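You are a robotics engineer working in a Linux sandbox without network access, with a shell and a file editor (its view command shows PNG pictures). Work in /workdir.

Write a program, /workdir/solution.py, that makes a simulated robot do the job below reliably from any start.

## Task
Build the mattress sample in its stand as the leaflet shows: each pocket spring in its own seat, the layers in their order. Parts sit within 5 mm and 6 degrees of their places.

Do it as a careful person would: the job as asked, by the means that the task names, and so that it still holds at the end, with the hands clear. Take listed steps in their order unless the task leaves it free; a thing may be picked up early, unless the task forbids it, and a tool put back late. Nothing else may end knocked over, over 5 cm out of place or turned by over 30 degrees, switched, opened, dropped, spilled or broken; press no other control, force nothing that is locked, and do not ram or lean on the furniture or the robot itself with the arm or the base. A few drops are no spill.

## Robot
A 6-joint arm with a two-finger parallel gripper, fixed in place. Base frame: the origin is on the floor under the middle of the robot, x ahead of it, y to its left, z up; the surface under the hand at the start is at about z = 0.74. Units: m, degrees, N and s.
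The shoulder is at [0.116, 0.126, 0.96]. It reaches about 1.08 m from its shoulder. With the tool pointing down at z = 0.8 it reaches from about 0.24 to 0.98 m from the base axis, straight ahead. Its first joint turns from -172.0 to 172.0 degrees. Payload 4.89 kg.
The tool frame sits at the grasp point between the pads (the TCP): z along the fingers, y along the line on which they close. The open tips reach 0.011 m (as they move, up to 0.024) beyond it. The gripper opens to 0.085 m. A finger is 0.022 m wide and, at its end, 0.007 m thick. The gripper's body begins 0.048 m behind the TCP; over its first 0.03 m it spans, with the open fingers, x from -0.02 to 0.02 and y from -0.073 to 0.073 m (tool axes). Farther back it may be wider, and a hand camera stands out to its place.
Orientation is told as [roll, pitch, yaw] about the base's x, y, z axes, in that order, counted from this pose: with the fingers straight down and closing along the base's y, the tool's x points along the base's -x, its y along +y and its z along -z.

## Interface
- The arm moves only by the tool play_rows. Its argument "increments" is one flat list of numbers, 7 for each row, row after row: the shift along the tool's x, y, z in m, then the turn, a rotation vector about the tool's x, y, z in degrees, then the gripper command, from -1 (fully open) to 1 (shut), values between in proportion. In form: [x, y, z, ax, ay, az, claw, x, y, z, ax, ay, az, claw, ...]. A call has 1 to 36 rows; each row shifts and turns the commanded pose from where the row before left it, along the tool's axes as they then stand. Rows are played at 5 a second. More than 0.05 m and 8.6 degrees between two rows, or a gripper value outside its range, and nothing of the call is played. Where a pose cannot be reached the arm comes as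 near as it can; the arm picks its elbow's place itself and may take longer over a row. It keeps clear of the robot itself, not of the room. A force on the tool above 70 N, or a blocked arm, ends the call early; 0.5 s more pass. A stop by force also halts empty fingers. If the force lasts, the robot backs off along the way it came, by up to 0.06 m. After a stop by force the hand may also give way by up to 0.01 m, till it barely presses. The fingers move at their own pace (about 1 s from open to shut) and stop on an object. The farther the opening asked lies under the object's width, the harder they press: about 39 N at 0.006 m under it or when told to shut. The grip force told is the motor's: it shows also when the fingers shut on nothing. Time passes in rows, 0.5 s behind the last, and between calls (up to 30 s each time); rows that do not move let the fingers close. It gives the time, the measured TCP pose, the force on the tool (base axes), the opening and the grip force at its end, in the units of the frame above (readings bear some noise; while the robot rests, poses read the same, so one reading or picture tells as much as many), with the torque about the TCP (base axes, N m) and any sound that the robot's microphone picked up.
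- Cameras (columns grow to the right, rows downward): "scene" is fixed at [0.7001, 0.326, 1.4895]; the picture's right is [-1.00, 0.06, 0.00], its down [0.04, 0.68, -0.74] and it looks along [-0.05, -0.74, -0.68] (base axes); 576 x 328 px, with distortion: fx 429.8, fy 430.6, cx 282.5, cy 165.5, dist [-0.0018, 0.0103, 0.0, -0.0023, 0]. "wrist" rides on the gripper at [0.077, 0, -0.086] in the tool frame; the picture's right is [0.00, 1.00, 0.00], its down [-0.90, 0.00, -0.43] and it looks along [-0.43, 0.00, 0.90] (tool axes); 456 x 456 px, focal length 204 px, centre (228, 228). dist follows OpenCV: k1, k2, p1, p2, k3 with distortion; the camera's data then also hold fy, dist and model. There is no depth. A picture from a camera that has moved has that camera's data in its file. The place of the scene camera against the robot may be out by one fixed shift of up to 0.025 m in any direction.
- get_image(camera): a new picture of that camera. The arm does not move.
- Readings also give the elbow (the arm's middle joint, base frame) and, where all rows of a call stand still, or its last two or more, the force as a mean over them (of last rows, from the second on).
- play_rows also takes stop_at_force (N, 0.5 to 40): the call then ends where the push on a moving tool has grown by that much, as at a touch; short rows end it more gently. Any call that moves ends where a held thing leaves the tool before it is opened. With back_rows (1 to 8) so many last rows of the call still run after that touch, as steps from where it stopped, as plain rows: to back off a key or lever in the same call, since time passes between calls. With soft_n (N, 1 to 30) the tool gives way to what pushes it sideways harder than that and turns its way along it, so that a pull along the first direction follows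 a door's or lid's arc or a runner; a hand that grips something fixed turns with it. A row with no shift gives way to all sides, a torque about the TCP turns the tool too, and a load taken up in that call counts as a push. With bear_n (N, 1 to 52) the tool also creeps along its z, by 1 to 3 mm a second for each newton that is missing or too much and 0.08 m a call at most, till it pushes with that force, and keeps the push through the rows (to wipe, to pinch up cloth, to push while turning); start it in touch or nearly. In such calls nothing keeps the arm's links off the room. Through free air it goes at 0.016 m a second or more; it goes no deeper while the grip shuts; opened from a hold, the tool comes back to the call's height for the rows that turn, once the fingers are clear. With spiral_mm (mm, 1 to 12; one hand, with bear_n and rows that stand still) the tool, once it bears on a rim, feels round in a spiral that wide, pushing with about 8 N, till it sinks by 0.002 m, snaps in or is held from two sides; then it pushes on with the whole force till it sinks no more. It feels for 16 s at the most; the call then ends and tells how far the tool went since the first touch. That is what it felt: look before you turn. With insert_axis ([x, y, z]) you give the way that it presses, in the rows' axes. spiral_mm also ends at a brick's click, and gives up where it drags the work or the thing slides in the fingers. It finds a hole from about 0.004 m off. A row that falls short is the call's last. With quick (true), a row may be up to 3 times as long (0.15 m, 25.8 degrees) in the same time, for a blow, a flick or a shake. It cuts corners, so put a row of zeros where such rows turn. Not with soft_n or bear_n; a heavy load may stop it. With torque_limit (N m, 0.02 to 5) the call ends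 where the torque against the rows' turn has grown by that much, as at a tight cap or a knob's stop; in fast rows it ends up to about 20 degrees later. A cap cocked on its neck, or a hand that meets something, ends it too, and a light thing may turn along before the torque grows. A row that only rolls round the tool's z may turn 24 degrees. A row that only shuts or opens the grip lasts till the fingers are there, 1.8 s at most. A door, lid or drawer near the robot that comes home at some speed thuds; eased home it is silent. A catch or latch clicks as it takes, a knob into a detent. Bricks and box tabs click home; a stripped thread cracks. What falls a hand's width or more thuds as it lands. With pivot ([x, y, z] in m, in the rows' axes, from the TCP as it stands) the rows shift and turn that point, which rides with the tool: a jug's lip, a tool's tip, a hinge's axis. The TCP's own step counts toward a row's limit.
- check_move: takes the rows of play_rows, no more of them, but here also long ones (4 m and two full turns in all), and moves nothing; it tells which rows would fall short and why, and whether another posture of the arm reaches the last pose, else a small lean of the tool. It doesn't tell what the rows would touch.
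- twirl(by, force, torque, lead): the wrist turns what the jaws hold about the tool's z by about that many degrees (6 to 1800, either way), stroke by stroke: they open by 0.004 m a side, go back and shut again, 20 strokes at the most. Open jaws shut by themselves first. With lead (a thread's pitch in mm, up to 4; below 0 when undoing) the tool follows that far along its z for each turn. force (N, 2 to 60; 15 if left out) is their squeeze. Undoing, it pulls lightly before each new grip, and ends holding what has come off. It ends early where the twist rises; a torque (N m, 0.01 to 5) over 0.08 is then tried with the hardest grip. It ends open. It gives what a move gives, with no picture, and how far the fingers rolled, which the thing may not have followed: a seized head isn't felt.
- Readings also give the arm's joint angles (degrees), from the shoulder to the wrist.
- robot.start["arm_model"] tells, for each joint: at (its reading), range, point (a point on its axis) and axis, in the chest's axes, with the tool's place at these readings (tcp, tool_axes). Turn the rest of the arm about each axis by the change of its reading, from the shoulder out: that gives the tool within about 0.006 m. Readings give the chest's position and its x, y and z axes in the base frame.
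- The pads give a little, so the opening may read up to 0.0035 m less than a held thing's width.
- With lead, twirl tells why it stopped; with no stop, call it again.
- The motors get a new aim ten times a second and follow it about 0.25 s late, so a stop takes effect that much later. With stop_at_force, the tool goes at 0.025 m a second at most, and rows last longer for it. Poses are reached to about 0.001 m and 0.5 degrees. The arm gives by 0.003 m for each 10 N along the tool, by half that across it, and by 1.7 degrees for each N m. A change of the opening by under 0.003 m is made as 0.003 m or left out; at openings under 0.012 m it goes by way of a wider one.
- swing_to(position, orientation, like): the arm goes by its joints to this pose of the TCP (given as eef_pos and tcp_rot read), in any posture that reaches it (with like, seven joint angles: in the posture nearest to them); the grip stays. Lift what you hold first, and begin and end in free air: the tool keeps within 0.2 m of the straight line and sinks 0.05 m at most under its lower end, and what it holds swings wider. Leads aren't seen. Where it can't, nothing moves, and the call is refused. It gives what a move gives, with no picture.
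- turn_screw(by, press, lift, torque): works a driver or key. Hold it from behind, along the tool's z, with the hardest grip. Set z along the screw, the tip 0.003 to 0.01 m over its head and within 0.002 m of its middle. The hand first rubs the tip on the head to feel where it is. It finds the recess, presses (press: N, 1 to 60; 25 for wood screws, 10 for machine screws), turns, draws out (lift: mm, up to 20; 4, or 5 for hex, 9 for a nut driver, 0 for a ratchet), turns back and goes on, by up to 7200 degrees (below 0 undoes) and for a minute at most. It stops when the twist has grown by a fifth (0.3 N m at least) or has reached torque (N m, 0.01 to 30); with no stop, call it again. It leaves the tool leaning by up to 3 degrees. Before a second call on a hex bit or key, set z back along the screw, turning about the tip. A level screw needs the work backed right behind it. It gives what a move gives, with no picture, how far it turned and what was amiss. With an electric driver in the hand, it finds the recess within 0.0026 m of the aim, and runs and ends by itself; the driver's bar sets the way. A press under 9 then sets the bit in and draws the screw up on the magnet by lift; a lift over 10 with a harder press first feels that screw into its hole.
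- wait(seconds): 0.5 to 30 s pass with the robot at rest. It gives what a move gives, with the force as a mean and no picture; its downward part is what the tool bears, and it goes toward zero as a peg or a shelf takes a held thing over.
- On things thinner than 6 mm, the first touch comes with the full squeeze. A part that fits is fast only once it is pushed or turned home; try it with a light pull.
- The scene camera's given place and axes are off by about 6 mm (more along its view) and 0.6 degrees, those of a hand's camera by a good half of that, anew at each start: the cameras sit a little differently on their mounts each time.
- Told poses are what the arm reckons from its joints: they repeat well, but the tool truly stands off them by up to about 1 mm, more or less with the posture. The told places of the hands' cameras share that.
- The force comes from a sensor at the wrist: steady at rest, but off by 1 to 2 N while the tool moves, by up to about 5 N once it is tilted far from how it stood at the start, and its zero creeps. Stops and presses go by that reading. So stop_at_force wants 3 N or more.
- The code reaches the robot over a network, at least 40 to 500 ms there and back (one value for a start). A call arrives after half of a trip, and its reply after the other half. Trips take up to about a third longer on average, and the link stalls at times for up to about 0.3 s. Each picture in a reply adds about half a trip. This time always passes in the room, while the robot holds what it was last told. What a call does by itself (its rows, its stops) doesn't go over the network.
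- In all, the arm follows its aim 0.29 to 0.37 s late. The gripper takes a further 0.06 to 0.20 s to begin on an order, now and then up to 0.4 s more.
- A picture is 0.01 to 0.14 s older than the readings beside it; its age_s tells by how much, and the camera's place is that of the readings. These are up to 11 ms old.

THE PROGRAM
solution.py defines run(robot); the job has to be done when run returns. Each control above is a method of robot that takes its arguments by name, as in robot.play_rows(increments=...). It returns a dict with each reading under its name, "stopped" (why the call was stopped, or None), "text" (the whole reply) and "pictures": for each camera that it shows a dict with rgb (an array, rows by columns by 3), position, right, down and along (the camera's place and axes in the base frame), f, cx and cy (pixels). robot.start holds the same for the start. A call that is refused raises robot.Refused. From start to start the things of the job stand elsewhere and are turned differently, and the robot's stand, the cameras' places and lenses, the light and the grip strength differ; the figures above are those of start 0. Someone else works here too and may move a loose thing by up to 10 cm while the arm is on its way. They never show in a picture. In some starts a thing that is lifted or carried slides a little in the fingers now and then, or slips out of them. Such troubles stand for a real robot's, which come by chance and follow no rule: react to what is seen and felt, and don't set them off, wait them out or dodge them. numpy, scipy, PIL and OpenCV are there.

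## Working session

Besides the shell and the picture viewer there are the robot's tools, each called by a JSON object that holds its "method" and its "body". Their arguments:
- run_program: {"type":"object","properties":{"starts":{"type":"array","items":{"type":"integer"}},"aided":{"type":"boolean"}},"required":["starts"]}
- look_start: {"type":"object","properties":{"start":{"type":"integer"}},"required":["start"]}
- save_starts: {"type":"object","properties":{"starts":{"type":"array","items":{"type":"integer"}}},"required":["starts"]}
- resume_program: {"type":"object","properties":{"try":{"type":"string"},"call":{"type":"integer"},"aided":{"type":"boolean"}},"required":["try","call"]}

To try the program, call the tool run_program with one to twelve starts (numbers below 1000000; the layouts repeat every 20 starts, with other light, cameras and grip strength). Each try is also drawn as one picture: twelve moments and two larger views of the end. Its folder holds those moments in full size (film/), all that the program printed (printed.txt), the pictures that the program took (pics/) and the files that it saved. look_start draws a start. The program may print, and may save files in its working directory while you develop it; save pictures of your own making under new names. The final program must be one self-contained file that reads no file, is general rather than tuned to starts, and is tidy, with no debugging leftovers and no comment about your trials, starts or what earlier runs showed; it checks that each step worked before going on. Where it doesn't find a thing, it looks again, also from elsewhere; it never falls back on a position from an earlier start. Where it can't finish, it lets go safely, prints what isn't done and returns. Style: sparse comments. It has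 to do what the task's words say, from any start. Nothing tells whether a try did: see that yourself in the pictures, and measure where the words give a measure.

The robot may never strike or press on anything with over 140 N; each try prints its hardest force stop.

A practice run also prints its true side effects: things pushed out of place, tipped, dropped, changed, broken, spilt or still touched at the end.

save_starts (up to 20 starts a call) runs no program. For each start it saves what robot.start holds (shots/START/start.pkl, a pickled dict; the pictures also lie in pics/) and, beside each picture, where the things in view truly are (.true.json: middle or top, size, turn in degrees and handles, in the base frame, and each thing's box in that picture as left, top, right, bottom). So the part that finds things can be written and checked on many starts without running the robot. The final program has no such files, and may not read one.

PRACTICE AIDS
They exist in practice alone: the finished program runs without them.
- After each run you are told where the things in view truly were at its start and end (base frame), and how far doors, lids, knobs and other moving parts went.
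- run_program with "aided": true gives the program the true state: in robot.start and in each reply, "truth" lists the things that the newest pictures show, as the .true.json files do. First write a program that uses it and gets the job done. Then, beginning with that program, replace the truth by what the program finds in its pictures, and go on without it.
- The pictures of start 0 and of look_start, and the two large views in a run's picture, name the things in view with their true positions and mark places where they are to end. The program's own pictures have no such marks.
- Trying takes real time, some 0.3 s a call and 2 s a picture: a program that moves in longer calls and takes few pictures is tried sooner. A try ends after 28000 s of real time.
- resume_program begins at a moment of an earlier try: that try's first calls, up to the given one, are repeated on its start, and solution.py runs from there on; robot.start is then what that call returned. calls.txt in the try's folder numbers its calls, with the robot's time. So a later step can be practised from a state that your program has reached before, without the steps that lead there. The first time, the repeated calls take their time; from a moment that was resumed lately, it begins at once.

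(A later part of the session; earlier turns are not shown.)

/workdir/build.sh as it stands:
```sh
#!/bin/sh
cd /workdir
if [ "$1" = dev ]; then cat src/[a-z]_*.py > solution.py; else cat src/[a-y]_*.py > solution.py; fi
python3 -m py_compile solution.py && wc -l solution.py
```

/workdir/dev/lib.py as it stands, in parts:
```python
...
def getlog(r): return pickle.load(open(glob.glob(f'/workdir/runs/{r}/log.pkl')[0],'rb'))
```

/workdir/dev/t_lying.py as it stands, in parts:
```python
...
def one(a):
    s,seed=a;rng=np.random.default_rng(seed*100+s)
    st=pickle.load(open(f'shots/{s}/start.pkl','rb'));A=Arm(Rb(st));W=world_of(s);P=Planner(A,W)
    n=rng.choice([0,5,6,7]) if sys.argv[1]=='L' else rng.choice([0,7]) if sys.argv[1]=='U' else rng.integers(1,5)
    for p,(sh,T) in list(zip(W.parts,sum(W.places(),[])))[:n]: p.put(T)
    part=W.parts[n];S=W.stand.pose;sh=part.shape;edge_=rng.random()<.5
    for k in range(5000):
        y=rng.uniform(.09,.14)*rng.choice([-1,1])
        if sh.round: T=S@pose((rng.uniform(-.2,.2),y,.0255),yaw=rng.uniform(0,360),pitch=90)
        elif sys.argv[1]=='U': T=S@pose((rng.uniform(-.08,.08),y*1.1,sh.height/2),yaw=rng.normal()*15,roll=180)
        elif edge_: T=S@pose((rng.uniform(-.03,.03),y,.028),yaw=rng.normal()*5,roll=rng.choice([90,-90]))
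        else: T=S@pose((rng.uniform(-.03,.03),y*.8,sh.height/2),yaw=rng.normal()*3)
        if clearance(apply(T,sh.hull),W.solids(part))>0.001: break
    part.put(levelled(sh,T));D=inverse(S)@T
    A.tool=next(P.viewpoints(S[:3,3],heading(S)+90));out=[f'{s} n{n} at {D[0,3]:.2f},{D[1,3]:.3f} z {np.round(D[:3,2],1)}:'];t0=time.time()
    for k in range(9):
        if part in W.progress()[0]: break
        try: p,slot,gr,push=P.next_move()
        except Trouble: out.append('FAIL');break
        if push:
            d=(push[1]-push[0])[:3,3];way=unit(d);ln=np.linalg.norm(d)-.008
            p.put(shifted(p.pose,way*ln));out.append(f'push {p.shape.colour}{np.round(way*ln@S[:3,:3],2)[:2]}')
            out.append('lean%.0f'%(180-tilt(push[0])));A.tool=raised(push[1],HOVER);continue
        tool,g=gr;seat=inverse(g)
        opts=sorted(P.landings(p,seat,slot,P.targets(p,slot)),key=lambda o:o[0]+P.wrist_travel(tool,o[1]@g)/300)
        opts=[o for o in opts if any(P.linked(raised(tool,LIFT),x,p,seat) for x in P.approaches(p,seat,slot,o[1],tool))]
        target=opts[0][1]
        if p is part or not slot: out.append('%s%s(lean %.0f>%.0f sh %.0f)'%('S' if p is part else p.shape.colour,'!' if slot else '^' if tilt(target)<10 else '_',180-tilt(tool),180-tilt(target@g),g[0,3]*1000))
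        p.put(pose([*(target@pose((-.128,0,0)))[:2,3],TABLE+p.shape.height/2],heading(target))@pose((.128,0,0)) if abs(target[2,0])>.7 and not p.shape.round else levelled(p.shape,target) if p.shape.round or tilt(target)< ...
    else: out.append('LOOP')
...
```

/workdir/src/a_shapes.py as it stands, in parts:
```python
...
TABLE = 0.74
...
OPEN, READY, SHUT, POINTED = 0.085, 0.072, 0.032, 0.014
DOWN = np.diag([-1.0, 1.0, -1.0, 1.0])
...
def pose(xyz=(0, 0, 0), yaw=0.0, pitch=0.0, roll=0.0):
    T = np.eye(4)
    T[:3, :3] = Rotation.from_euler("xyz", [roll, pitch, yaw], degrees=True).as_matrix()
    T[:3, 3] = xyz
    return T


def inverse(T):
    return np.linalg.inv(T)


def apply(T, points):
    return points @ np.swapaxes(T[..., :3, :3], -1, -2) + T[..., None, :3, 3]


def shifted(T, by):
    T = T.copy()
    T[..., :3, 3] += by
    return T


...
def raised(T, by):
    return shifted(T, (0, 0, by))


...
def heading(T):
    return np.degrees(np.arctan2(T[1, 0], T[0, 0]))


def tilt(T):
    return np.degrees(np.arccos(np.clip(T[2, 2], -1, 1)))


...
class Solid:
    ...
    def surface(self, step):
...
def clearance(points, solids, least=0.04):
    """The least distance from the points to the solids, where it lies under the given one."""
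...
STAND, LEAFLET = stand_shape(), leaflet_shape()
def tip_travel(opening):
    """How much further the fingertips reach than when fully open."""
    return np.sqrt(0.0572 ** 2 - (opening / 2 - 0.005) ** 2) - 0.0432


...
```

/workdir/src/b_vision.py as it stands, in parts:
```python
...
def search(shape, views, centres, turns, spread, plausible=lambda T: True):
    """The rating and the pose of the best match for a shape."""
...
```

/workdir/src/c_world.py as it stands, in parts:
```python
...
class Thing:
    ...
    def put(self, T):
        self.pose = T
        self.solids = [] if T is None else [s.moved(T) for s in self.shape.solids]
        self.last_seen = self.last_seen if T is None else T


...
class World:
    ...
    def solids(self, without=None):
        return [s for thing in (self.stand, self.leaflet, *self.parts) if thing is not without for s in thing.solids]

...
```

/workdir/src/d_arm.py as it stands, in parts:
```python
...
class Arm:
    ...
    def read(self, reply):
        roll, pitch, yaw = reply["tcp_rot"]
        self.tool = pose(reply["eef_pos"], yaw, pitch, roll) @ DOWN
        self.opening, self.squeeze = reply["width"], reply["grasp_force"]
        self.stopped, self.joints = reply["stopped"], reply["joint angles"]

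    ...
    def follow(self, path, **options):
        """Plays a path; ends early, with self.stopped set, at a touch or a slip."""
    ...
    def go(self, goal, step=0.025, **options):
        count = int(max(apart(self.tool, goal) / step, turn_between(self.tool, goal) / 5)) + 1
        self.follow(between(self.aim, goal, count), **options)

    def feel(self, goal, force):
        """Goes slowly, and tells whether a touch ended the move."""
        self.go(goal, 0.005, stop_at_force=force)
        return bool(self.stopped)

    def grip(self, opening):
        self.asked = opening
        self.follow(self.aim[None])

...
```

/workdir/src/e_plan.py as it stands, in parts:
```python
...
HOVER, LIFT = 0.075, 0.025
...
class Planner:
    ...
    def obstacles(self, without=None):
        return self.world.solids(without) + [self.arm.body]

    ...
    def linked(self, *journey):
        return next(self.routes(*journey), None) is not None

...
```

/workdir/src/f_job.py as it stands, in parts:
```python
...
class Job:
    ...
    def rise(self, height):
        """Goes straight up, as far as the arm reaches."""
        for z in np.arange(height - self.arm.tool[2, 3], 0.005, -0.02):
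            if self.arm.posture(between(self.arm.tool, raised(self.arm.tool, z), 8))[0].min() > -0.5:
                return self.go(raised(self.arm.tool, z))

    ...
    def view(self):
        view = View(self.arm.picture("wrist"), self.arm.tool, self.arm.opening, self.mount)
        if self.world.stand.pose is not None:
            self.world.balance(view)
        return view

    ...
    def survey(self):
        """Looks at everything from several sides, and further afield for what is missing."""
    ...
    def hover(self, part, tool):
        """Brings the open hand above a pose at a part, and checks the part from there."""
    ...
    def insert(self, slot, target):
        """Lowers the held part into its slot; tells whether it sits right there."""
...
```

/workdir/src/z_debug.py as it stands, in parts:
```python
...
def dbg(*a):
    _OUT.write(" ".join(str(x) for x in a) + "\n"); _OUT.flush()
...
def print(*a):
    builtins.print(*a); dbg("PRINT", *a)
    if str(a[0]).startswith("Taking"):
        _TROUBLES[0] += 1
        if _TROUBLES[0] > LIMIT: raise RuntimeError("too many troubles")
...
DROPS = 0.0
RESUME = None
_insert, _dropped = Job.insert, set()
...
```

```bash
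cd /workdir && sed -n '36,70p' runs/039_start40/debug.txt | cut -c1-160 | grep -v views_of; echo; sed -n '188,215p' runs/039_start128/debug.txt | cut -c1-160| grep -v views_of; grep -h "met something" runs/0*/printed.txt | sort | uniq -c; grep -l "met something" runs/0*/printed.txt
```

```text
   go [-0.8, -0.4, -0.3] [0.0, 0.2, 0.0]
   stand True [579.2, -368.7] -135.09 0.87 exp 0.64
   track base foam False [-341.8, 109.8, 12.4] yaw -86.4 tilt 0.1 0.17 err [53.9, 7.1, -0.5] tilt 0
   find base foam 5 [-394.5, 102.5, 11.5] yaw -84.7 tilt 0.1 0.90 err [1.2, -0.2, -1.4] tilt 0
SURVEY mount [-1.9, 0.8, -0.8] stand [579.2, -368.7] leaflet [16.6, 277.6, 0.4] yaw 0.8 tilt 0.1 
    base foam [-394.5, 102.5, 11.5] yaw -84.7 tilt 0.1 err [1.2, -0.2, -1.4] tilt 0 
    white spring [30.2, 192.0, 50.8] yaw -90.9 tilt 0.1 err [0.4, -0.5, -0.2] tilt 0 
    blue spring [-75.7, 148.6, 50.6] yaw -156.3 tilt 0.1 err [1.2, -0.6, -0.4] tilt 0 
    blue spring [111.6, 223.8, 50.7] yaw -122.3 tilt 0.1 err [1.3, -1.4, -0.3] tilt 0 
    white spring [139.8, 125.2, 51.0] yaw 57.0 tilt 0.1 err [1.0, -1.0, -0.1] tilt 0 
    felt pad [423.4, 36.2, 9.2] yaw -150.6 tilt 0.1 err [0.9, -0.6, -0.1] tilt 0 
    latex layer [-236.7, 53.5, 12.4] yaw -87.5 tilt 0.1 err [2.0, 0.0, -0.6] tilt 0 
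    quilted top [249.3, 40.3, 13.6] yaw -88.5 tilt 0.1 err [0.8, -0.5, -0.6] tilt 0
MOVE base foam (0, 0) tool in part [0.0, 0.0, 12.9] lean 0 
 pic 14 call 51 t 120.9 ['look', 'hover'] z 0.839 w 0.0726 f 0.1 cam [-0.5, 0.6, 0.5]
   track base foam True [-394.9, 102.8, 12.3] yaw -84.7 tilt 0.1 0.79 err [0.8, 0.0, -0.7] tilt 0
   track latex layer True [-238.0, 51.4, 13.0] yaw -87.3 tilt 0.1 0.86 err [0.7, -2.0, -0.1] tilt 0
   go [0.8, 0.0, 0.1] [-0.2, -0.1, 0.05]
   feel [0.0, 0.2, 0.2] [-0.2, -0.1, 0.05] [0.0, 0.2, 0.8]
 pic 15 call 54 t 126.8 ['pick', 'transfer'] z 0.764 w 0.0726 f 0.0 cam [-0.4, 0.7, 0.5]
   fingers 0.70
   go [0.5, -0.2, 1.5] [0.0, -0.0, 0.0]
 pic 16 call 59 t 140.3 ['look', 'insert'] z 0.971 w 0.0338 f 7.7 cam [1.0, 0.7, 0.2]
   fingers 0.89
   held [-0.0, 0.9, 15.8] [-0.2, 0.4, 0.0] at [0.8, -128.1, 216.9] yaw -0.2 tilt 0.2 err [0.2, 0.3, -1.4] tilt 0
   stays True 0.54 exp 0.34
   go [-0.6, -0.2, -0.7] [0.14, 0.1, 0.19]
   feel [0.3, -0.3, 0.1] [-0.06, -0.1, -0.21] [-0.2, 0.4, 0.9]
 pic 17 call 64 t 147.3 ['look', 'insert'] z 0.958 w 0.0338 f 8.1 cam [0.7, 0.4, 0.3]
   fingers 0.92

   go [0.2, 0.1, -0.7] [0.0, -0.0, 0.0]
   stand True [542.9, -402.7] -134.97 0.86 exp 0.64
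   track felt pad False [381.8, -49.9, 8.4] yaw -42.6 tilt 0.1 0.02 err [-22.7, 94.3, -0.1] tilt 0
   find felt pad 5 [405.5, -146.0, 8.5] yaw -42.5 tilt 0.1 0.95 err [1.0, -1.8, 0.1] tilt 0
SURVEY mount [2.3, 2.8, 1.1] stand [542.9, -402.7] leaflet [64.1, 286.5, -0.2] yaw 2.3 tilt 0.1 
    base foam [1.9, -0.2, 33.9] yaw -0.1 tilt 0.1 err [1.8, -1.9, 0.0] tilt 0 
    white spring [84.2, -0.4, 90.1] yaw -126.7 tilt 0.1 err [1.5, -1.3, 0.1] tilt 0 
    blue spring [-26.1, -0.5, 89.9] yaw -72.6 tilt 0.1 err [1.4, -1.4, -0.0] tilt 0 
    blue spring [27.5, -0.3, 89.9] yaw -55.7 tilt 0.1 err [1.4, -1.2, -0.0] tilt 0 
    white spring [-81.2, -0.5, 89.9] yaw -31.7 tilt 0.1 err [0.8, -0.8, 0.1] tilt 0 
    felt pad [405.5, -146.0, 8.5] yaw -42.5 tilt 0.1 err [1.0, -1.8, 0.1] tilt 0 
    latex layer [-205.7, 90.8, 11.6] yaw -91.7 tilt 0.1 err [1.3, -2.3, -0.1] tilt 0 
    quilted top [212.2, 38.8, 13.1] yaw -95.5 tilt 0.1 err [1.3, -2.4, -0.2] tilt 0
MOVE felt pad (2, 0) tool in part [-25.0, 0.0, 16.9] lean 0 
 pic 41 call 154 t 341.9 ['look', 'hover'] z 0.841 w 0.072 f 0.1 cam [0.2, 0.8, 0.4]
   track felt pad True [404.1, -144.8, 8.4] yaw -42.9 tilt 0.1 0.98 err [-0.4, -0.6, -0.0] tilt 0
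   go [0.1, -0.2, 0.2] [0.1, -0.1, -0.03]
   feel [-0.2, -0.7, 0.1] [0.1, -0.1, -0.03] [0.2, -0.1, 0.4]
 pic 42 call 157 t 347.8 ['pick', 'transfer'] z 0.765 w 0.072 f 0.1 cam [0.4, 0.8, 0.1]
   fingers 0.97
   go [0.1, -0.1, 2.8] [-0.0, 0.1, -0.0]
 pic 43 call 162 t 359.7 ['look', 'insert'] z 0.972 w 0.0364 f 15.5 cam [0.0, 0.7, 0.1]
   fingers 0.97
      4 Taking stock again: the hand met something on its way down to the base foam.
      2 Taking stock again: the hand met something on its way down to the felt pad.
      1 Taking stock again: the hand met something on its way down to the latex layer.
runs/007_start4/printed.txt
runs/020_start16/printed.txt
runs/024_start24/printed.txt
runs/025_start30/printed.txt
runs/028_start22/printed.txt
runs/039_start128/printed.txt
runs/039_start40/printed.txt
```

```bash
cd /workdir && cat > dev/tmp.py <<'E'
import glob,re
for f in sorted(glob.glob('runs/0*/debug.txt')):
    L=open(f).read().split('\n')
    for i,l in enumerate(L):
        m=re.search(r'PRINT Taking stock again: the (.*) slipped',l)
        if not m or 'spring' in m[1]: continue
        inj=any('INJECT drop' in x for x in L[max(0,i-4):i])
        j=next((j for j in range(i,len(L)) if L[j].startswith('SURVEY')),None)
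        if j is None: continue
        r=[x.strip() for x in L[j+1:j+9] if m[1] in x]
        nxt=next((x for x in L[j:] if x.startswith(('MOVE','PUSH','PRINT'))),'')
        print(f[5:-10],'INJ' if inj else 'nat',r[0].split(' err')[0],'|',nxt[:70])
E
python3 -m dev.tmp | cut -c1-170
```

```text
009_start4 nat felt pad [331.4, 100.8, 8.0] yaw -106.8 tilt 0.1 | MOVE felt pad (2, 0) tool in part [0.0, -0.0, 16.0] lean 0
010_start0 nat quilted top [244.1, 52.8, 11.6] yaw -75.3 tilt 0.0 | MOVE quilted top (4, 0) tool in part [25.0, 0.0, 11.9] lean 0
013_start9 nat felt pad [49.8, 148.5, 7.9] yaw 180.0 tilt 0.1 | MOVE felt pad (2, 0) tool in part [25.0, -0.0, 16.9] lean 0
020_start1 INJ quilted top [3.5, 91.0, 11.9] yaw 179.6 tilt 0.1 | PRINT Taking stock again: no part of the next step can be taken.
020_start12 INJ base foam [0.8, -91.0, 10.8] yaw -179.8 tilt 0.2 | PRINT Taking stock again: no part of the next step can be taken.
020_start16 INJ latex layer [38.4, 55.0, 41.9] yaw -0.1 tilt 3.3 | MOVE felt pad None tool in part [25.0, 0.0, 16.9] lean 1
020_start19 INJ base foam [2.6, -92.7, 12.2] yaw 179.6 tilt 0.1 | PRINT Taking stock again: no part of the next step can be taken.
020_start5 INJ base foam [-0.5, 69.5, 27.6] yaw -178.5 tilt 138.3 | MOVE white spring None tool in part [0.0, 0.0, 30.0] lean 0
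020_start7 INJ quilted top [1.8, 90.6, 11.8] yaw 178.3 tilt 0.0 | MOVE latex layer None tool in part [25.0, 0.0, 12.9] lean 0
021_start12 INJ base foam [0.8, -131.3, 10.3] yaw -180.0 tilt 0.1 | MOVE base foam (0, 0) tool in part [-20.0, -0.0, 12.9] lean 0 
021_start12 INJ felt pad [-51.2, 119.9, 7.8] yaw -175.5 tilt 0.1 | MOVE felt pad (2, 0) tool in part [25.0, -0.0, 16.9] lean 0 
021_start12 nat latex layer [-29.4, 127.4, 11.4] yaw -169.2 tilt 0.1 | MOVE latex layer (3, 0) tool in part [25.0, -0.0, 12.9] lean 0 
021_start12 INJ latex layer [-20.5, 129.2, 11.4] yaw 170.1 tilt 0.1 | MOVE latex layer (3, 0) tool in part [25.0, 0.0, 12.9] lean 0 
021_start12 INJ quilted top [-1.1, 128.3, 12.1] yaw 178.5 tilt 0.2 | MOVE quilted top (4, 0) tool in part [25.0, 0.0, 11.9] lean 0 
021_start16 INJ base foam [2.9, -129.3, 13.0] yaw -180.0 tilt 0.1 | MOVE base foam (0, 0) tool in part [-0.0, 0.0, 12.9] lean 0 
021_start16 INJ felt pad [66.1, 126.0, 17.7] yaw 178.4 tilt 13.9 | MOVE felt pad (2, 0) tool in part [25.0, 0.0, 16.9] lean 14 
021_start16 INJ latex layer [-40.5, -130.9, 12.9] yaw -179.8 tilt 0.1 | MOVE latex layer (3, 0) tool in part [25.0, 0.0, 12.9] lean 0 
021_start16 INJ quilted top [2.1, -129.7, 13.9] yaw -178.9 tilt 0.1 | MOVE quilted top (4, 0) tool in part [25.0, 0.0, 11.9] lean 0 
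021_start5 INJ base foam [0.5, 130.1, 111.6] yaw 0.0 tilt 0.2 | MOVE base foam (0, 0) tool in part [-0.0, -0.0, 12.9] lean 0 
021_start5 INJ felt pad [-0.6, 129.8, 7.7] yaw -179.6 tilt 0.2 | MOVE felt pad (2, 0) tool in part [25.0, -0.0, 16.9] lean 0 
021_start5 INJ latex layer [-58.1, 187.8, 11.1] yaw -172.6 tilt 0.3 | MOVE latex layer (3, 0) tool in part [25.0, 0.0, 12.9] lean 0 
021_start5 INJ quilted top [-0.0, 130.1, 11.9] yaw -180.0 tilt 0.2 | MOVE quilted top (4, 0) tool in part [25.0, 0.0, 11.9] lean 0 
021_start7 INJ base foam [0.1, -121.3, 11.0] yaw 179.8 tilt 0.0 | MOVE base foam (0, 0) tool in part [-0.0, 0.0, 12.9] lean 0 
021_start7 INJ felt pad [-28.0, 128.3, 7.7] yaw -179.8 tilt 0.1 | MOVE felt pad (2, 0) tool in part [-0.0, 0.0, 19.0] lean 15 
021_start7 INJ latex layer [-45.3, -132.7, 11.7] yaw -163.4 tilt 0.1 | MOVE latex layer (3, 0) tool in part [25.0, -0.0, 12.9] lean 0 
021_start7 INJ quilted top [1.0, 129.3, 11.6] yaw -178.5 tilt 0.1 | MOVE quilted top (4, 0) tool in part [25.0, 0.0, 11.9] lean 0 
022_start11 INJ base foam [3.3, -144.2, 11.1] yaw 175.2 tilt 0.0 | MOVE base foam (0, 0) tool in part [0.0, 0.0, 15.0] lean 15 
022_start11 nat felt pad [-8.5, -129.4, 6.8] yaw -178.9 tilt 0.0 | MOVE felt pad (2, 0) tool in part [25.0, 0.0, 16.9] lean 0 
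022_start11 INJ felt pad [-5.9, -89.6, 7.3] yaw -177.3 tilt 0.0 | PUSH felt pad None tool in part [148.0, 0.0, 20.5] lean 0 [107.9, 5.0,
022_start3 nat felt pad [364.4, -8.7, 7.0] yaw 52.5 tilt 1.6 | MOVE felt pad (2, 0) tool in part [-25.0, -0.0, 16.9] lean 2 
022_start4 INJ latex layer [63.9, 137.1, 24.9] yaw 176.7 tilt 6.1 | MOVE latex layer (3, 0) tool in part [25.0, -0.0, 12.9] lean 6 
022_start9 INJ base foam [-1.4, -133.4, 12.0] yaw -1.1 tilt 0.1 | MOVE base foam (0, 0) tool in part [0.0, -0.0, 12.9] lean 0 
022_start9 INJ latex layer None | PRINT Taking stock again: no part of the next step can be taken.
024_start21 nat quilted top [1.0, 94.9, 11.7] yaw 179.8 tilt 0.1 | PUSH quilted top None tool in part [154.5, -0.0, 18.1] lean 15 [108.0,
025_start35 nat latex layer [-224.9, 69.9, 11.5] yaw -84.2 tilt 0.0 | MOVE latex layer (3, 0) tool in part [25.0, 0.0, 12.9] lean 0 
025_start37 nat base foam [-32.5, -119.9, 10.8] yaw -179.8 tilt 0.1 | MOVE base foam (0, 0) tool in part [0.0, -0.0, 12.9] lean 0 
025_start37 nat felt pad [356.8, 22.8, 7.4] yaw 116.9 tilt 0.1 | MOVE felt pad (2, 0) tool in part [0.0, 0.0, 19.0] lean 15 
025_start38 nat base foam [-5.8, -124.9, 11.7] yaw -179.1 tilt 0.1 | MOVE base foam (0, 0) tool in part [0.0, 0.0, 15.0] lean 15 
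025_start38 nat felt pad [223.0, 203.6, 7.5] yaw -90.6 tilt 0.1 | MOVE felt pad (2, 0) tool in part [25.0, 0.0, 16.9] lean 0 
025_start38 nat latex layer [-55.1, 178.6, 11.7] yaw -179.8 tilt 0.1 | MOVE latex layer (3, 0) tool in part [25.0, 0.0, 12.9] lean 0 
025_start39 nat latex layer [6.3, 130.7, 11.2] yaw 180.0 tilt 0.1 | MOVE latex layer (3, 0) tool in part [25.0, 0.0, 12.9] lean 0 
028_start22 nat base foam [-42.4, -149.4, 12.8] yaw -179.8 tilt 179.9 | MOVE base foam None tool in part [-110.0, 0.0, -10.5] lean 60 
029_start37 nat base foam [-396.6, -30.7, 10.8] yaw -129.2 tilt 0.1 | MOVE base foam None tool in part [110.0, -0.0, -10.5] lean 60 
034_start182 nat quilted top [-5.0, -130.2, 13.9] yaw -178.6 tilt 0.0 | MOVE quilted top (4, 0) tool in part [-25.0, 0.0, 11.9] lean 0 
038_start114 nat felt pad [28.6, 216.8, 7.7] yaw 0.1 tilt 0.1 | MOVE felt pad (2, 0) tool in part [-25.0, -0.0, 16.9] lean 0 
038_start235 nat base foam [-0.6, 0.4, 34.2] yaw -180.0 tilt 0.9 | MOVE white spring (1, 0) tool in part [0.0, -0.0, 30.0] lean 0 
039_start46 nat latex layer [-29.3, 125.5, 11.9] yaw -169.5 tilt 0.1 | MOVE latex layer (3, 0) tool in part [25.0, 0.0, 12.9] lean 0 
039_start47 nat quilted top [0.4, 90.0, 22.6] yaw 175.9 tilt 24.3 | PRINT Taking stock again: no part of the next step can be taken.
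```

```bash
cd /workdir && sed -n '232,262p' runs/039_start47/debug.txt | cut -c1-150 | grep -v "^    [a-z]"; python3 - <<'E'
import sys; sys.path.insert(0,'/workdir')
from dev.lib import *
L=getlog('039_start47')
for i in (47,48,49,50,51,52,53): print(i,L[i]['call'],L[i]['tag'],L[i]['poses'][-1] is not None and L[i]['poses'][-1][:3,3])
E
grep -n "" runs/024_start21/debug.txt | grep -e slipped -e PUSH -e "views_of" | tail -14 | cut -c1-120
```

```text
   stays True 0.56 exp 0.16
   stop 184 stopped in row 6: the held thing left the tool; the commanded pose is now the measured one [0.4807, -0.5177, 0.9672] [-0.9, 0.3, 0.3] 0.03
   wait 0.032 0.1
PRINT Taking stock again: the quilted top slipped out of the fingers.
 pic 48 call 189 t 362.8 ['views_of', 'survey'] z 1.049 w 0.072 f 0.0 cam [0.7, 0.4, 0.1]
 pic 49 call 192 t 366.9 ['views_of', 'survey'] z 1.050 w 0.072 f 0.1 cam [0.5, 0.1, 0.1]
 pic 50 call 195 t 371.7 ['views_of', 'survey'] z 1.049 w 0.072 f 0.1 cam [0.6, 0.0, -0.1]
 pic 51 call 198 t 377.0 ['views_of', 'survey'] z 1.048 w 0.072 f 0.0 cam [0.2, 0.6, 0.3]
 pic 52 call 201 t 385.3 ['views_of', 'survey'] z 1.048 w 0.072 f 0.0 cam [-0.1, -0.1, -0.3]
   stand True [473.9, -474.1] -135.08 0.77 exp 0.55
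   find quilted top 5 [0.4, 90.0, 22.6] yaw 175.9 tilt 24.3 0.93 err [-0.7, -0.5, -0.3] tilt 25
SURVEY mount [1.3, 2.0, 1.9] stand [473.9, -474.1] leaflet [-10.7, 309.0, -0.4] yaw -1.4 tilt 0.0 
PRINT Taking stock again: no part of the next step can be taken.
 pic 53 call 204 t 398.5 ['views_of', 'survey'] z 1.050 w 0.072 f 0.0 cam [0.6, 0.3, 0.1]
 pic 54 call 207 t 403.2 ['views_of', 'survey'] z 1.049 w 0.072 f 0.0 cam [0.6, 0.0, 0.1]
 pic 55 call 210 t 407.9 ['views_of', 'survey'] z 1.048 w 0.072 f 0.1 cam [0.9, 0.3, 0.3]
 pic 56 call 213 t 413.2 ['views_of', 'survey'] z 1.049 w 0.072 f 0.1 cam [0.2, 0.8, 0.3]
 pic 57 call 216 t 421.1 ['views_of', 'survey'] z 1.049 w 0.072 f 0.0 cam [-0.0, -0.0, -0.2]
   stand True [474.1, -473.9] -135.01 0.75 exp 0.56
SURVEY mount [1.3, 2.0, 1.9] stand [474.1, -473.9] leaflet [-10.0, 309.1, -0.5] yaw -1.5 tilt 0.0 
47 182 look<insert [ 0.57 -0.57  0.96]
48 189 views_of<survey False
49 192 views_of<survey False
50 195 views_of<survey False
51 198 views_of<survey False
52 201 views_of<survey False
53 204 views_of<survey [ 0.54 -0.54  0.76]
147: pic 31 call 117 t 232.6 ['views_of', 'survey'] z 1.049 w 0.0724 f 0.0 cam [-0.6, 0.5, 0.3]
148: pic 32 call 120 t 241.5 ['views_of', 'survey'] z 1.049 w 0.0724 f 0.1 cam [0.5, -0.1, 0.0]
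311:PRINT Taking stock again: the quilted top slipped out of the fingers.
312: pic 61 call 233 t 470.3 ['views_of', 'survey'] z 1.049 w 0.0724 f 0.0 cam [0.3, 1.2, 0.5]
313: pic 62 call 236 t 475.5 ['views_of', 'survey'] z 1.050 w 0.0724 f 0.0 cam [0.2, 0.6, 0.4]
314: pic 63 call 239 t 480.7 ['views_of', 'survey'] z 1.049 w 0.0724 f 0.1 cam [0.3, 0.6, 0.5]
315: pic 64 call 242 t 486.1 ['views_of', 'survey'] z 1.049 w 0.0724 f 0.2 cam [-0.8, 0.1, 0.2]
316: pic 65 call 245 t 494.9 ['views_of', 'survey'] z 1.049 w 0.0724 f 0.1 cam [0.7, 0.1, -0.2]
328:PUSH quilted top None tool in part [154.5, -0.0, 18.1] lean 15 [108.0, -0.4, 0.1]
335: pic 67 call 259 t 547.1 ['views_of', 'survey'] z 1.049 w 0.0724 f 0.0 cam [0.3, 0.9, 0.5]
336: pic 68 call 262 t 552.2 ['views_of', 'survey'] z 1.049 w 0.0724 f 0.1 cam [0.7, 1.0, 0.3]
337: pic 69 call 265 t 557.5 ['views_of', 'survey'] z 1.049 w 0.0724 f 0.1 cam [0.3, 0.8, 0.3]
338: pic 70 call 268 t 563.2 ['views_of', 'survey'] z 1.048 w 0.0724 f 0.1 cam [-0.7, 0.7, 0.2]
339: pic 71 call 271 t 572.1 ['views_of', 'survey'] z 1.049 w 0.0724 f 0.1 cam [0.5, -0.0, -0.3]
```

```bash
cd /workdir && cp -r src src_bak3 && cp src/z_debug.py /tmp/z_keep.py && cat >> src/z_debug.py <<'E'
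def _experiment(job):
    job.survey()
    part = job.world.parts[-1]; S = job.world.stand.pose
    way = S[:3, 1] * np.sign((inverse(S) @ part.pose)[1, 3])
    top = (part.pose @ pose((0, 0, np.sign(part.pose[2, 2]) * part.shape.height / 2)))[:3, 3]
    for lean, spin in product((15, 25, 35), (180, 0, 90, -90)):
        first = pose(top + [0, 0, 0.012], np.degrees(np.arctan2(way[1], way[0])), lean) @ pose((0, 0, 0.011 + tip_travel(POINTED)), spin) @ DOWN
        room = job.planner.room(raised(first, -0.025), HOVER, job.planner.obstacles(part), POINTED)
        dbg("try", lean, spin, room)
        if room > 0.003 and job.planner.linked(job.arm.tool, raised(first, HOVER)): break
    job.hover(part, first)
    job.arm.grip(POINTED)
    job.feel(first); job.feel(raised(first, -0.025), 4)
    job.arm.go(shifted(job.arm.tool, 0.045 * way), 0.004, bear_n=4, insert_axis=(job.arm.tool[:3, :3].T @ [0, 0, -1]).tolist())
    dbg(SPY.last["text"])
    job.view()
    job.rise(job.arm.tool[2, 3] + HOVER); job.arm.grip(READY)
    job.survey()
Job.build = _experiment
E
sed -i 's/^RESUME = None/RESUME = ("039_start47", 53)/' src/z_debug.py && ./build.sh dev
```

```text
1727 solution.py
```

{"method": "resume_program", "body": {"try": "039_start47", "call": 201, "aided": true}}

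```text
start 47: the program ran to its end; ended at 472 s after 42 calls; force stops 0; side effects: none; picture: runs/040_start47/film.png
truly, at the start (base frame, m): base foam middle [0.714, -0.241, 0.752], turned -60.0 degrees; pocket spring middle [0.624, -0.604, 0.79], turned 155.0 degrees; pocket spring middle [0.491, -0.631, 0.79], turned -12.0 degrees; pocket spring middle [0.776, -0.449, 0.79], turned -96.0 degrees; pocket spring middle [0.581, -0.715, 0.79], turned 15.0 degrees; felt pad middle [0.328, -0.767, 0.748], turned -35.0 degrees; latex layer middle [0.579, -0.281, 0.752], turned -41.0 degrees; quilted top middle [0.43, -0.723, 0.753], turned -47.0 degrees; sample stand middle [0.474, -0.474, 0.831], turned -135.0 degrees
truly, at the end (base frame, m): base foam middle [0.474, -0.475, 0.774], turned -135.0 degrees; pocket spring middle [0.532, -0.417, 0.83], turned 176.0 degrees; pocket spring middle [0.494, -0.456, 0.83], turned -12.0 degrees; pocket spring middle [0.457, -0.494, 0.83], turned -112.0 degrees; pocket spring middle [0.417, -0.533, 0.83], turned 0.0 degrees; felt pad middle [0.473, -0.474, 0.888], turned 45.0 degrees; latex layer middle [0.474, -0.475, 0.908], turned -135.0 degrees; quilted top middle [0.538, -0.539, 0.764], turned 41.0 degrees; sample stand middle [0.474, -0.474, 0.831], turned -135.0 degrees
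Not in place: quilted top.
```

```bash
cd /workdir && grep -v views_of runs/040_start47/debug.txt | grep -v "^    [a-p]" | cut -c1-400
```

```text
   stand True [474.0, -474.0] -134.97 0.75 exp 0.56
SURVEY mount [1.3, 2.0, 1.9] stand [474.0, -474.0] leaflet [-9.9, 309.0, -0.5] yaw -1.5 tilt 0.0 
    white spring [-81.9, -0.3, 88.9] yaw -57.6 tilt 0.0 err [-0.5, -1.0, 0.2] tilt 0 
    white spring [82.5, 0.4, 89.0] yaw 21.4 tilt 0.0 err [0.5, -0.9, 0.1] tilt 0 
    quilted top [0.6, 90.0, 22.8] yaw 175.8 tilt 24.4 err [-0.9, -0.5, 0.0] tilt 25
try 15 180 0.01
 pic 5 call 18 t 420.9 ['look', 'hover'] z 0.887 w 0.072 f 0.0 cam [-0.6, 0.2, -0.1]
   track quilted top True [0.6, 90.9, 23.6] yaw 175.8 tilt 25.7 0.94 err [-0.9, 0.5, 0.8] tilt 25
   feel [0.4, -0.7, -0.3] [0.03, 0.2, 0.12] [-0.8, 1.0, -0.1]
   stop 21 stopped in row 5: the force on the tool changed by as much as was asked; the commanded pose now lies on the row's line, as far along as the tool got [0.5462, -0.5464, 0.8021] [-0.4, 1.1, 0.3] 0.014 0.1 
   feel [-3.5, -0.8, -14.7] [0.11, 0.1, 0.02] [-0.4, 1.1, 0.3]
time: 432.0
eef_pos: [0.5781, -0.5775, 0.7811]
tcp_rot: [0.0, -14.9, 135.0]
ft_force: [-0.6, 1.0, 0.2]
ft_torque: [-0.12, -0.09, 0.01]
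width: 0.014
grasp_force: 0.0
joint angles: [-57.1, 58.9, 0.0, 52.0, 96.3, 93.0, 168.3]
elbow: [0.263, -0.3021, 1.18]
joints allow a turn about the tool's z of: [0.0, -340.0]
chest position: [0.0001, 0.0001, 0.96]
chest axes: [[1.0, 0.0, 0.0], [0.0, 1.0, 0.0], [0.0, 0.0, 1.0]]
 pic 6 call 23 t 432.0 ['_experiment', 'run'] z 0.781 w 0.014 f 0.0 cam [-0.1, 0.5, -0.2]
   go [0.3, 0.7, -0.1] [0.0, 0.1, -0.0]
   stand True [473.9, -473.9] -135.00 0.72 exp 0.57
SURVEY mount [1.3, 2.0, 1.9] stand [473.9, -473.9] leaflet [-10.1, 309.2, 0.8] yaw -1.5 tilt 0.1 
    white spring [-81.9, -0.3, 88.9] yaw -57.6 tilt 0.0 err [-0.6, -1.1, -1.1] tilt 0 
    white spring [82.5, 0.4, 89.0] yaw 21.4 tilt 0.0 err [0.4, -1.1, -1.1] tilt 0 
    quilted top [0.5, 90.2, 24.1] yaw 175.8 tilt 24.3 err [-0.3, -1.2, 0.0] tilt 25
   go [-0.1, 0.2, -0.3] [0.0, -0.0, 0.0]
PRINT Not in place: quilted top.
END t 472.0 cpu 3 pics 12
```

```bash
cd /workdir && python3 - <<'E'
s=open('src/z_debug.py').read()
a=s.index("    job.arm.go(shifted(job.arm.tool, 0.045"); b=s.index("    job.view()\n    job.rise")
s=s[:a]+'''    ax = (job.arm.tool[:3, :3].T @ [0, 0, -1]).tolist()
    job.arm.follow(np.array([job.arm.aim] * 12), bear_n=5, insert_axis=ax)
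    dbg(SPY.last["eef_pos"], SPY.last["ft_force"]); job.view()
    for _ in range(4):
        job.arm.go(shifted(job.arm.tool, 0.011 * way), 0.002, bear_n=5, insert_axis=ax)
        job.view()
        dbg(SPY.last["eef_pos"], SPY.last["ft_force"], [(t["centre"], t["tilt"]) for t in SPY.truth if "quilt" in t["name"]])
'''+s[b:]
open('src/z_debug.py','w').write(s)
E
./build.sh dev
```

```text
1732 solution.py
```

{"method": "resume_program", "body": {"try": "039_start47", "call": 201, "aided": true}}

```text
start 47: the program ran to its end; ended at 484 s after 51 calls; force stops 0; side effects: none; picture: runs/041_start47/film.png
truly, at the start (base frame, m): base foam middle [0.714, -0.241, 0.752], turned -60.0 degrees; pocket spring middle [0.624, -0.604, 0.79], turned 155.0 degrees; pocket spring middle [0.491, -0.631, 0.79], turned -12.0 degrees; pocket spring middle [0.776, -0.449, 0.79], turned -96.0 degrees; pocket spring middle [0.581, -0.715, 0.79], turned 15.0 degrees; felt pad middle [0.328, -0.767, 0.748], turned -35.0 degrees; latex layer middle [0.579, -0.281, 0.752], turned -41.0 degrees; quilted top middle [0.43, -0.723, 0.753], turned -47.0 degrees; sample stand middle [0.474, -0.474, 0.831], turned -135.0 degrees
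truly, at the end (base frame, m): base foam middle [0.474, -0.475, 0.774], turned -135.0 degrees; pocket spring middle [0.532, -0.417, 0.83], turned 176.0 degrees; pocket spring middle [0.494, -0.456, 0.83], turned -12.0 degrees; pocket spring middle [0.457, -0.494, 0.83], turned -112.0 degrees; pocket spring middle [0.417, -0.533, 0.83], turned 0.0 degrees; felt pad middle [0.473, -0.474, 0.888], turned 45.0 degrees; latex layer middle [0.474, -0.475, 0.908], turned -135.0 degrees; quilted top middle [0.536, -0.539, 0.753], turned 47.0 degrees; sample stand middle [0.474, -0.474, 0.831], turned -135.0 degrees
Not in place: quilted top.
```

```bash
cd /workdir && grep -v views_of runs/041_start47/debug.txt | grep -v "^    [a-pw]" | cut -c1-300
```

```text
   stand True [474.0, -474.0] -135.02 0.72 exp 0.56
SURVEY mount [1.3, 2.0, 1.9] stand [474.0, -474.0] leaflet [-10.1, 309.0, 0.6] yaw -1.5 tilt 0.0 
    quilted top [0.5, 90.0, 23.7] yaw 175.8 tilt 24.4 err [-0.9, -0.5, -0.3] tilt 25
try 15 180 0.01
 pic 5 call 18 t 421.6 ['look', 'hover'] z 0.887 w 0.072 f 0.1 cam [-0.8, 0.2, 0.3]
   track quilted top True [0.3, 90.8, 24.6] yaw 175.9 tilt 25.8 0.94 err [-1.1, 0.2, 0.6] tilt 25
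   feel [0.0, 0.5, -0.2] [-0.05, 0.1, 0.17] [-1.1, 1.0, -0.1]
   stop 21 stopped in row 5: the force on the tool changed by as much as was asked; the commanded pose now lies on the row's line, as far along as the tool got [0.5448, -0.5457, 0.8026] [-0.2, 0.6, 0.1] 0.014 0.1 
   feel [-5.1, -0.2, -15.1] [-0.05, -0.0, 0.17] [-0.2, 0.6, 0.1]
[0.5453, -0.5465, 0.8024] [-0.5, 1.5, 4.1]
 pic 6 call 23 t 433.1 ['_experiment', 'run'] z 0.802 w 0.014 f 0.3 cam [-0.5, 0.1, -0.1]
 pic 7 call 25 t 435.5 ['_experiment', 'run'] z 0.797 w 0.014 f 0.0 cam [-0.6, 0.4, -0.2]
[0.5532, -0.5542, 0.7971] [-1.4, 1.4, 3.4] [([0.537, -0.539, 0.764], 25)]
 pic 8 call 27 t 437.9 ['_experiment', 'run'] z 0.792 w 0.014 f 0.2 cam [-0.8, 0.1, -0.1]
[0.5614, -0.5626, 0.792] [-1.1, 1.0, 4.1] [([0.538, -0.539, 0.764], 26)]
 pic 9 call 29 t 440.5 ['_experiment', 'run'] z 0.788 w 0.014 f 0.1 cam [-0.4, 0.4, -0.1]
[0.5693, -0.57, 0.7884] [-0.5, 0.3, 0.0] [([0.536, -0.539, 0.753], 0)]
 pic 10 call 31 t 442.8 ['_experiment', 'run'] z 0.774 w 0.014 f 0.1 cam [-0.4, 0.3, -0.1]
[0.577, -0.578, 0.7745] [-0.7, 0.6, 0.4] [([0.536, -0.539, 0.753], 0)]
 pic 11 call 32 t 442.8 ['_experiment', 'run'] z 0.774 w 0.014 f 0.1 cam [-0.3, 0.3, -0.1]
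   go [-0.1, -0.1, 0.0] [0.0, 0.1, 0.0]
   stand True [473.7, -473.8] -135.01 0.75 exp 0.57
SURVEY mount [1.3, 2.0, 1.9] stand [473.7, -473.8] leaflet [-10.3, 309.4, 0.9] yaw -1.5 tilt 0.1 
    quilted top [1.6, 89.4, 13.2] yaw -177.6 tilt 3.5 err [-0.4, -0.8, 0.4] tilt 0
   go [-0.1, -0.3, -0.1] [0.0, -0.0, 0.0]
PRINT Not in place: quilted top.
END t 483.8 cpu 4 pics 17
```

```bash
cd /workdir && cp /tmp/z_keep.py src/z_debug.py && python3 - <<'E'
s=open('dev/t_lying.py').read()
s=s.replace("if sys.argv[1]=='L' else rng.choice([0,7])","if sys.argv[1] in 'LTW' else rng.choice([0,7])")
s=s.replace("        elif edge_:","""        elif sys.argv[1]=='T':
            sd=np.sign(y);th=rng.choice([rng.uniform(23,30),rng.uniform(23,62)])
            T=pose((rng.uniform(-.04,.04),sd*.16,0),yaw=rng.normal()*3)@pose(roll=-sd*th)@pose(roll=180*(sh.one_sided and rng.random()<.25))
            T[2,3]=-apply(T,sh.hull)[:,2].min()
            while clearance(apply(T,sh.solids[0].surface(.004)),STAND.solids)>.0015: T[1,3]-=sd*.001
            T=S@T
        elif sys.argv[1]=='W': T=S@pose((rng.uniform(-.03,.03),np.sign(y)*rng.uniform(.084,.098),sh.height/2),yaw=rng.normal()*1.5)
        elif edge_:""")
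s=s.replace("p.put(shifted(p.pose,way*ln));","""p.put(shifted(p.pose,way*ln));E_=inverse(S)@p.pose
            if not p.shape.round and 10<tilt(p.pose)<170 and abs(p.pose[2,1])<.93 and (abs(E_[0,3])>.165 or clearance(apply(p.pose,p.shape.hull),W.stand.solids)>.012):
                Q=pose([*p.pose[:2,3],TABLE+p.shape.height/2],heading(p.pose),0,180*(p.pose[2,2]<0))
                while clearance(apply(Q,p.shape.hull),W.stand.solids)<0: Q=shifted(Q,.001*np.sign(E_[1,3])*S[:3,1])
                p.put(Q)
            """)
s=s.replace("for k in range(9):","for k in range(12):")
open('dev/t_lying.py','w').write(s)
E
(time python3 -m dev.t_lying T 1 2 3 4) 2>&1 | cut -c1-200
```

```text
1 n5 at 0.03,0.085 z [-0.   0.5  0.9]: S!(lean 27>0 sh -25) 0s
3 n6 at -0.02,-0.083 z [-0.  -0.5  0.9]: FAIL 3s
5 n5 at 0.03,0.086 z [-0.   0.4  0.9]: S!(lean 27>0 sh -25) 0s
7 n0 at -0.03,-0.086 z [-0.  -0.5  0.9]: FAIL 3s
9 n6 at -0.03,0.083 z [0.  0.4 0.9]: S!(lean 25>0 sh -25) 1s
11 n5 at 0.02,-0.068 z [ 0.  -0.8  0.6]: FAIL 3s
13 n5 at -0.00,-0.081 z [ 0.  -0.5  0.9]: S!(lean 40>30 sh 20) 0s
15 n6 at 0.01,0.080 z [0.  0.5 0.9]: FAIL 3s
17 n0 at 0.03,-0.075 z [-0.  -0.6  0.8]: FAIL 2s
19 n5 at 0.01,0.086 z [0.  0.4 0.9]: S!(lean 24>0 sh -25) 1s
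0 n0 at -0.04,-0.069 z [ 0.  -0.7  0.7]: FAIL 3s
2 n0 at 0.01,-0.083 z [-0.   0.5 -0.9]: S_(lean 28>0 sh 20) S_(lean 60>58 sh 110) S!(lean 0>0 sh 0) 6s
4 n6 at -0.04,0.089 z [-0.   0.4  0.9]: S!(lean 23>0 sh -25) 1s
6 n6 at 0.03,0.076 z [0.1 0.8 0.5]: FAIL 2s
8 n7 at 0.03,0.076 z [0.1 0.9 0.5]: FAIL 3s
10 n5 at -0.01,0.087 z [-0.   0.5  0.9]: S!(lean 27>0 sh -25) 1s
12 n0 at 0.00,-0.072 z [ 0.  -0.9  0.5]: push slate[ 0.   -0.04] lean0 S!(lean 0>0 sh 0) 1s
14 n0 at 0.04,-0.068 z [-0.  -0.7  0.8]: FAIL 1s
16 n7 at 0.00,0.076 z [ 0.1 -0.8 -0.7]: FAIL 4s
18 n6 at -0.02,0.090 z [0.  0.5 0.9]: S!(lean 27>0 sh -25) 0s
1 n0 at -0.03,-0.079 z [ 0.   0.5 -0.9]: FAIL 2s
3 n5 at -0.01,-0.069 z [-0.  -0.8  0.6]: FAIL 2s
5 n5 at 0.03,0.081 z [-0.   0.4  0.9]: S!(lean 26>0 sh -25) 0s
7 n7 at 0.01,0.084 z [ 0.  -0.5 -0.8]: FAIL 5s
9 n6 at 0.00,-0.078 z [-0.  -0.5  0.8]: FAIL 1s
11 n5 at 0.04,-0.083 z [-0.  -0.5  0.9]: S^(lean 40>30 sh 40) S!(lean 30>30 sh 0) 8s
13 n5 at -0.03,0.073 z [0.1 0.7 0.7]: FAIL 1s
15 n6 at -0.03,0.080 z [0.1 0.9 0.5]: FAIL 2s
17 n0 at 0.01,-0.083 z [-0.  -0.5  0.9]: S^(lean 40>30 sh 60) S!(lean 30>30 sh 0) 6s
19 n7 at -0.02,-0.083 z [-0.  -0.5  0.9]: FAIL 4s
0 n7 at -0.01,-0.093 z [-0.  -0.4  0.9]: FAIL 8s
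2 n6 at -0.03,-0.089 z [ 0.  -0.4  0.9]: S!(lean 29>15 sh -12) 0s
4 n7 at -0.04,-0.089 z [-0.   0.5 -0.9]: FAIL 3s
6 n7 at 0.04,-0.084 z [ 0.  -0.4  0.9]: FAIL 5s
8 n5 at 0.01,0.066 z [-0.   0.7  0.8]: FAIL 2s
10 n5 at 0.03,-0.074 z [-0.  -0.6  0.8]: FAIL 3s
12 n7 at 0.01,0.068 z [0.  0.7 0.7]: FAIL 3s
14 n7 at 0.03,-0.090 z [-0.  -0.4  0.9]: FAIL 2s
16 n6 at -0.00,-0.081 z [-0.  -0.5  0.9]: FAIL 4s
18 n6 at 0.02,-0.088 z [-0.  -0.4  0.9]: S!(lean 38>30 sh 20) 0s

real	0m52.971s
user	1m41.076s
sys	0m0.171s
```

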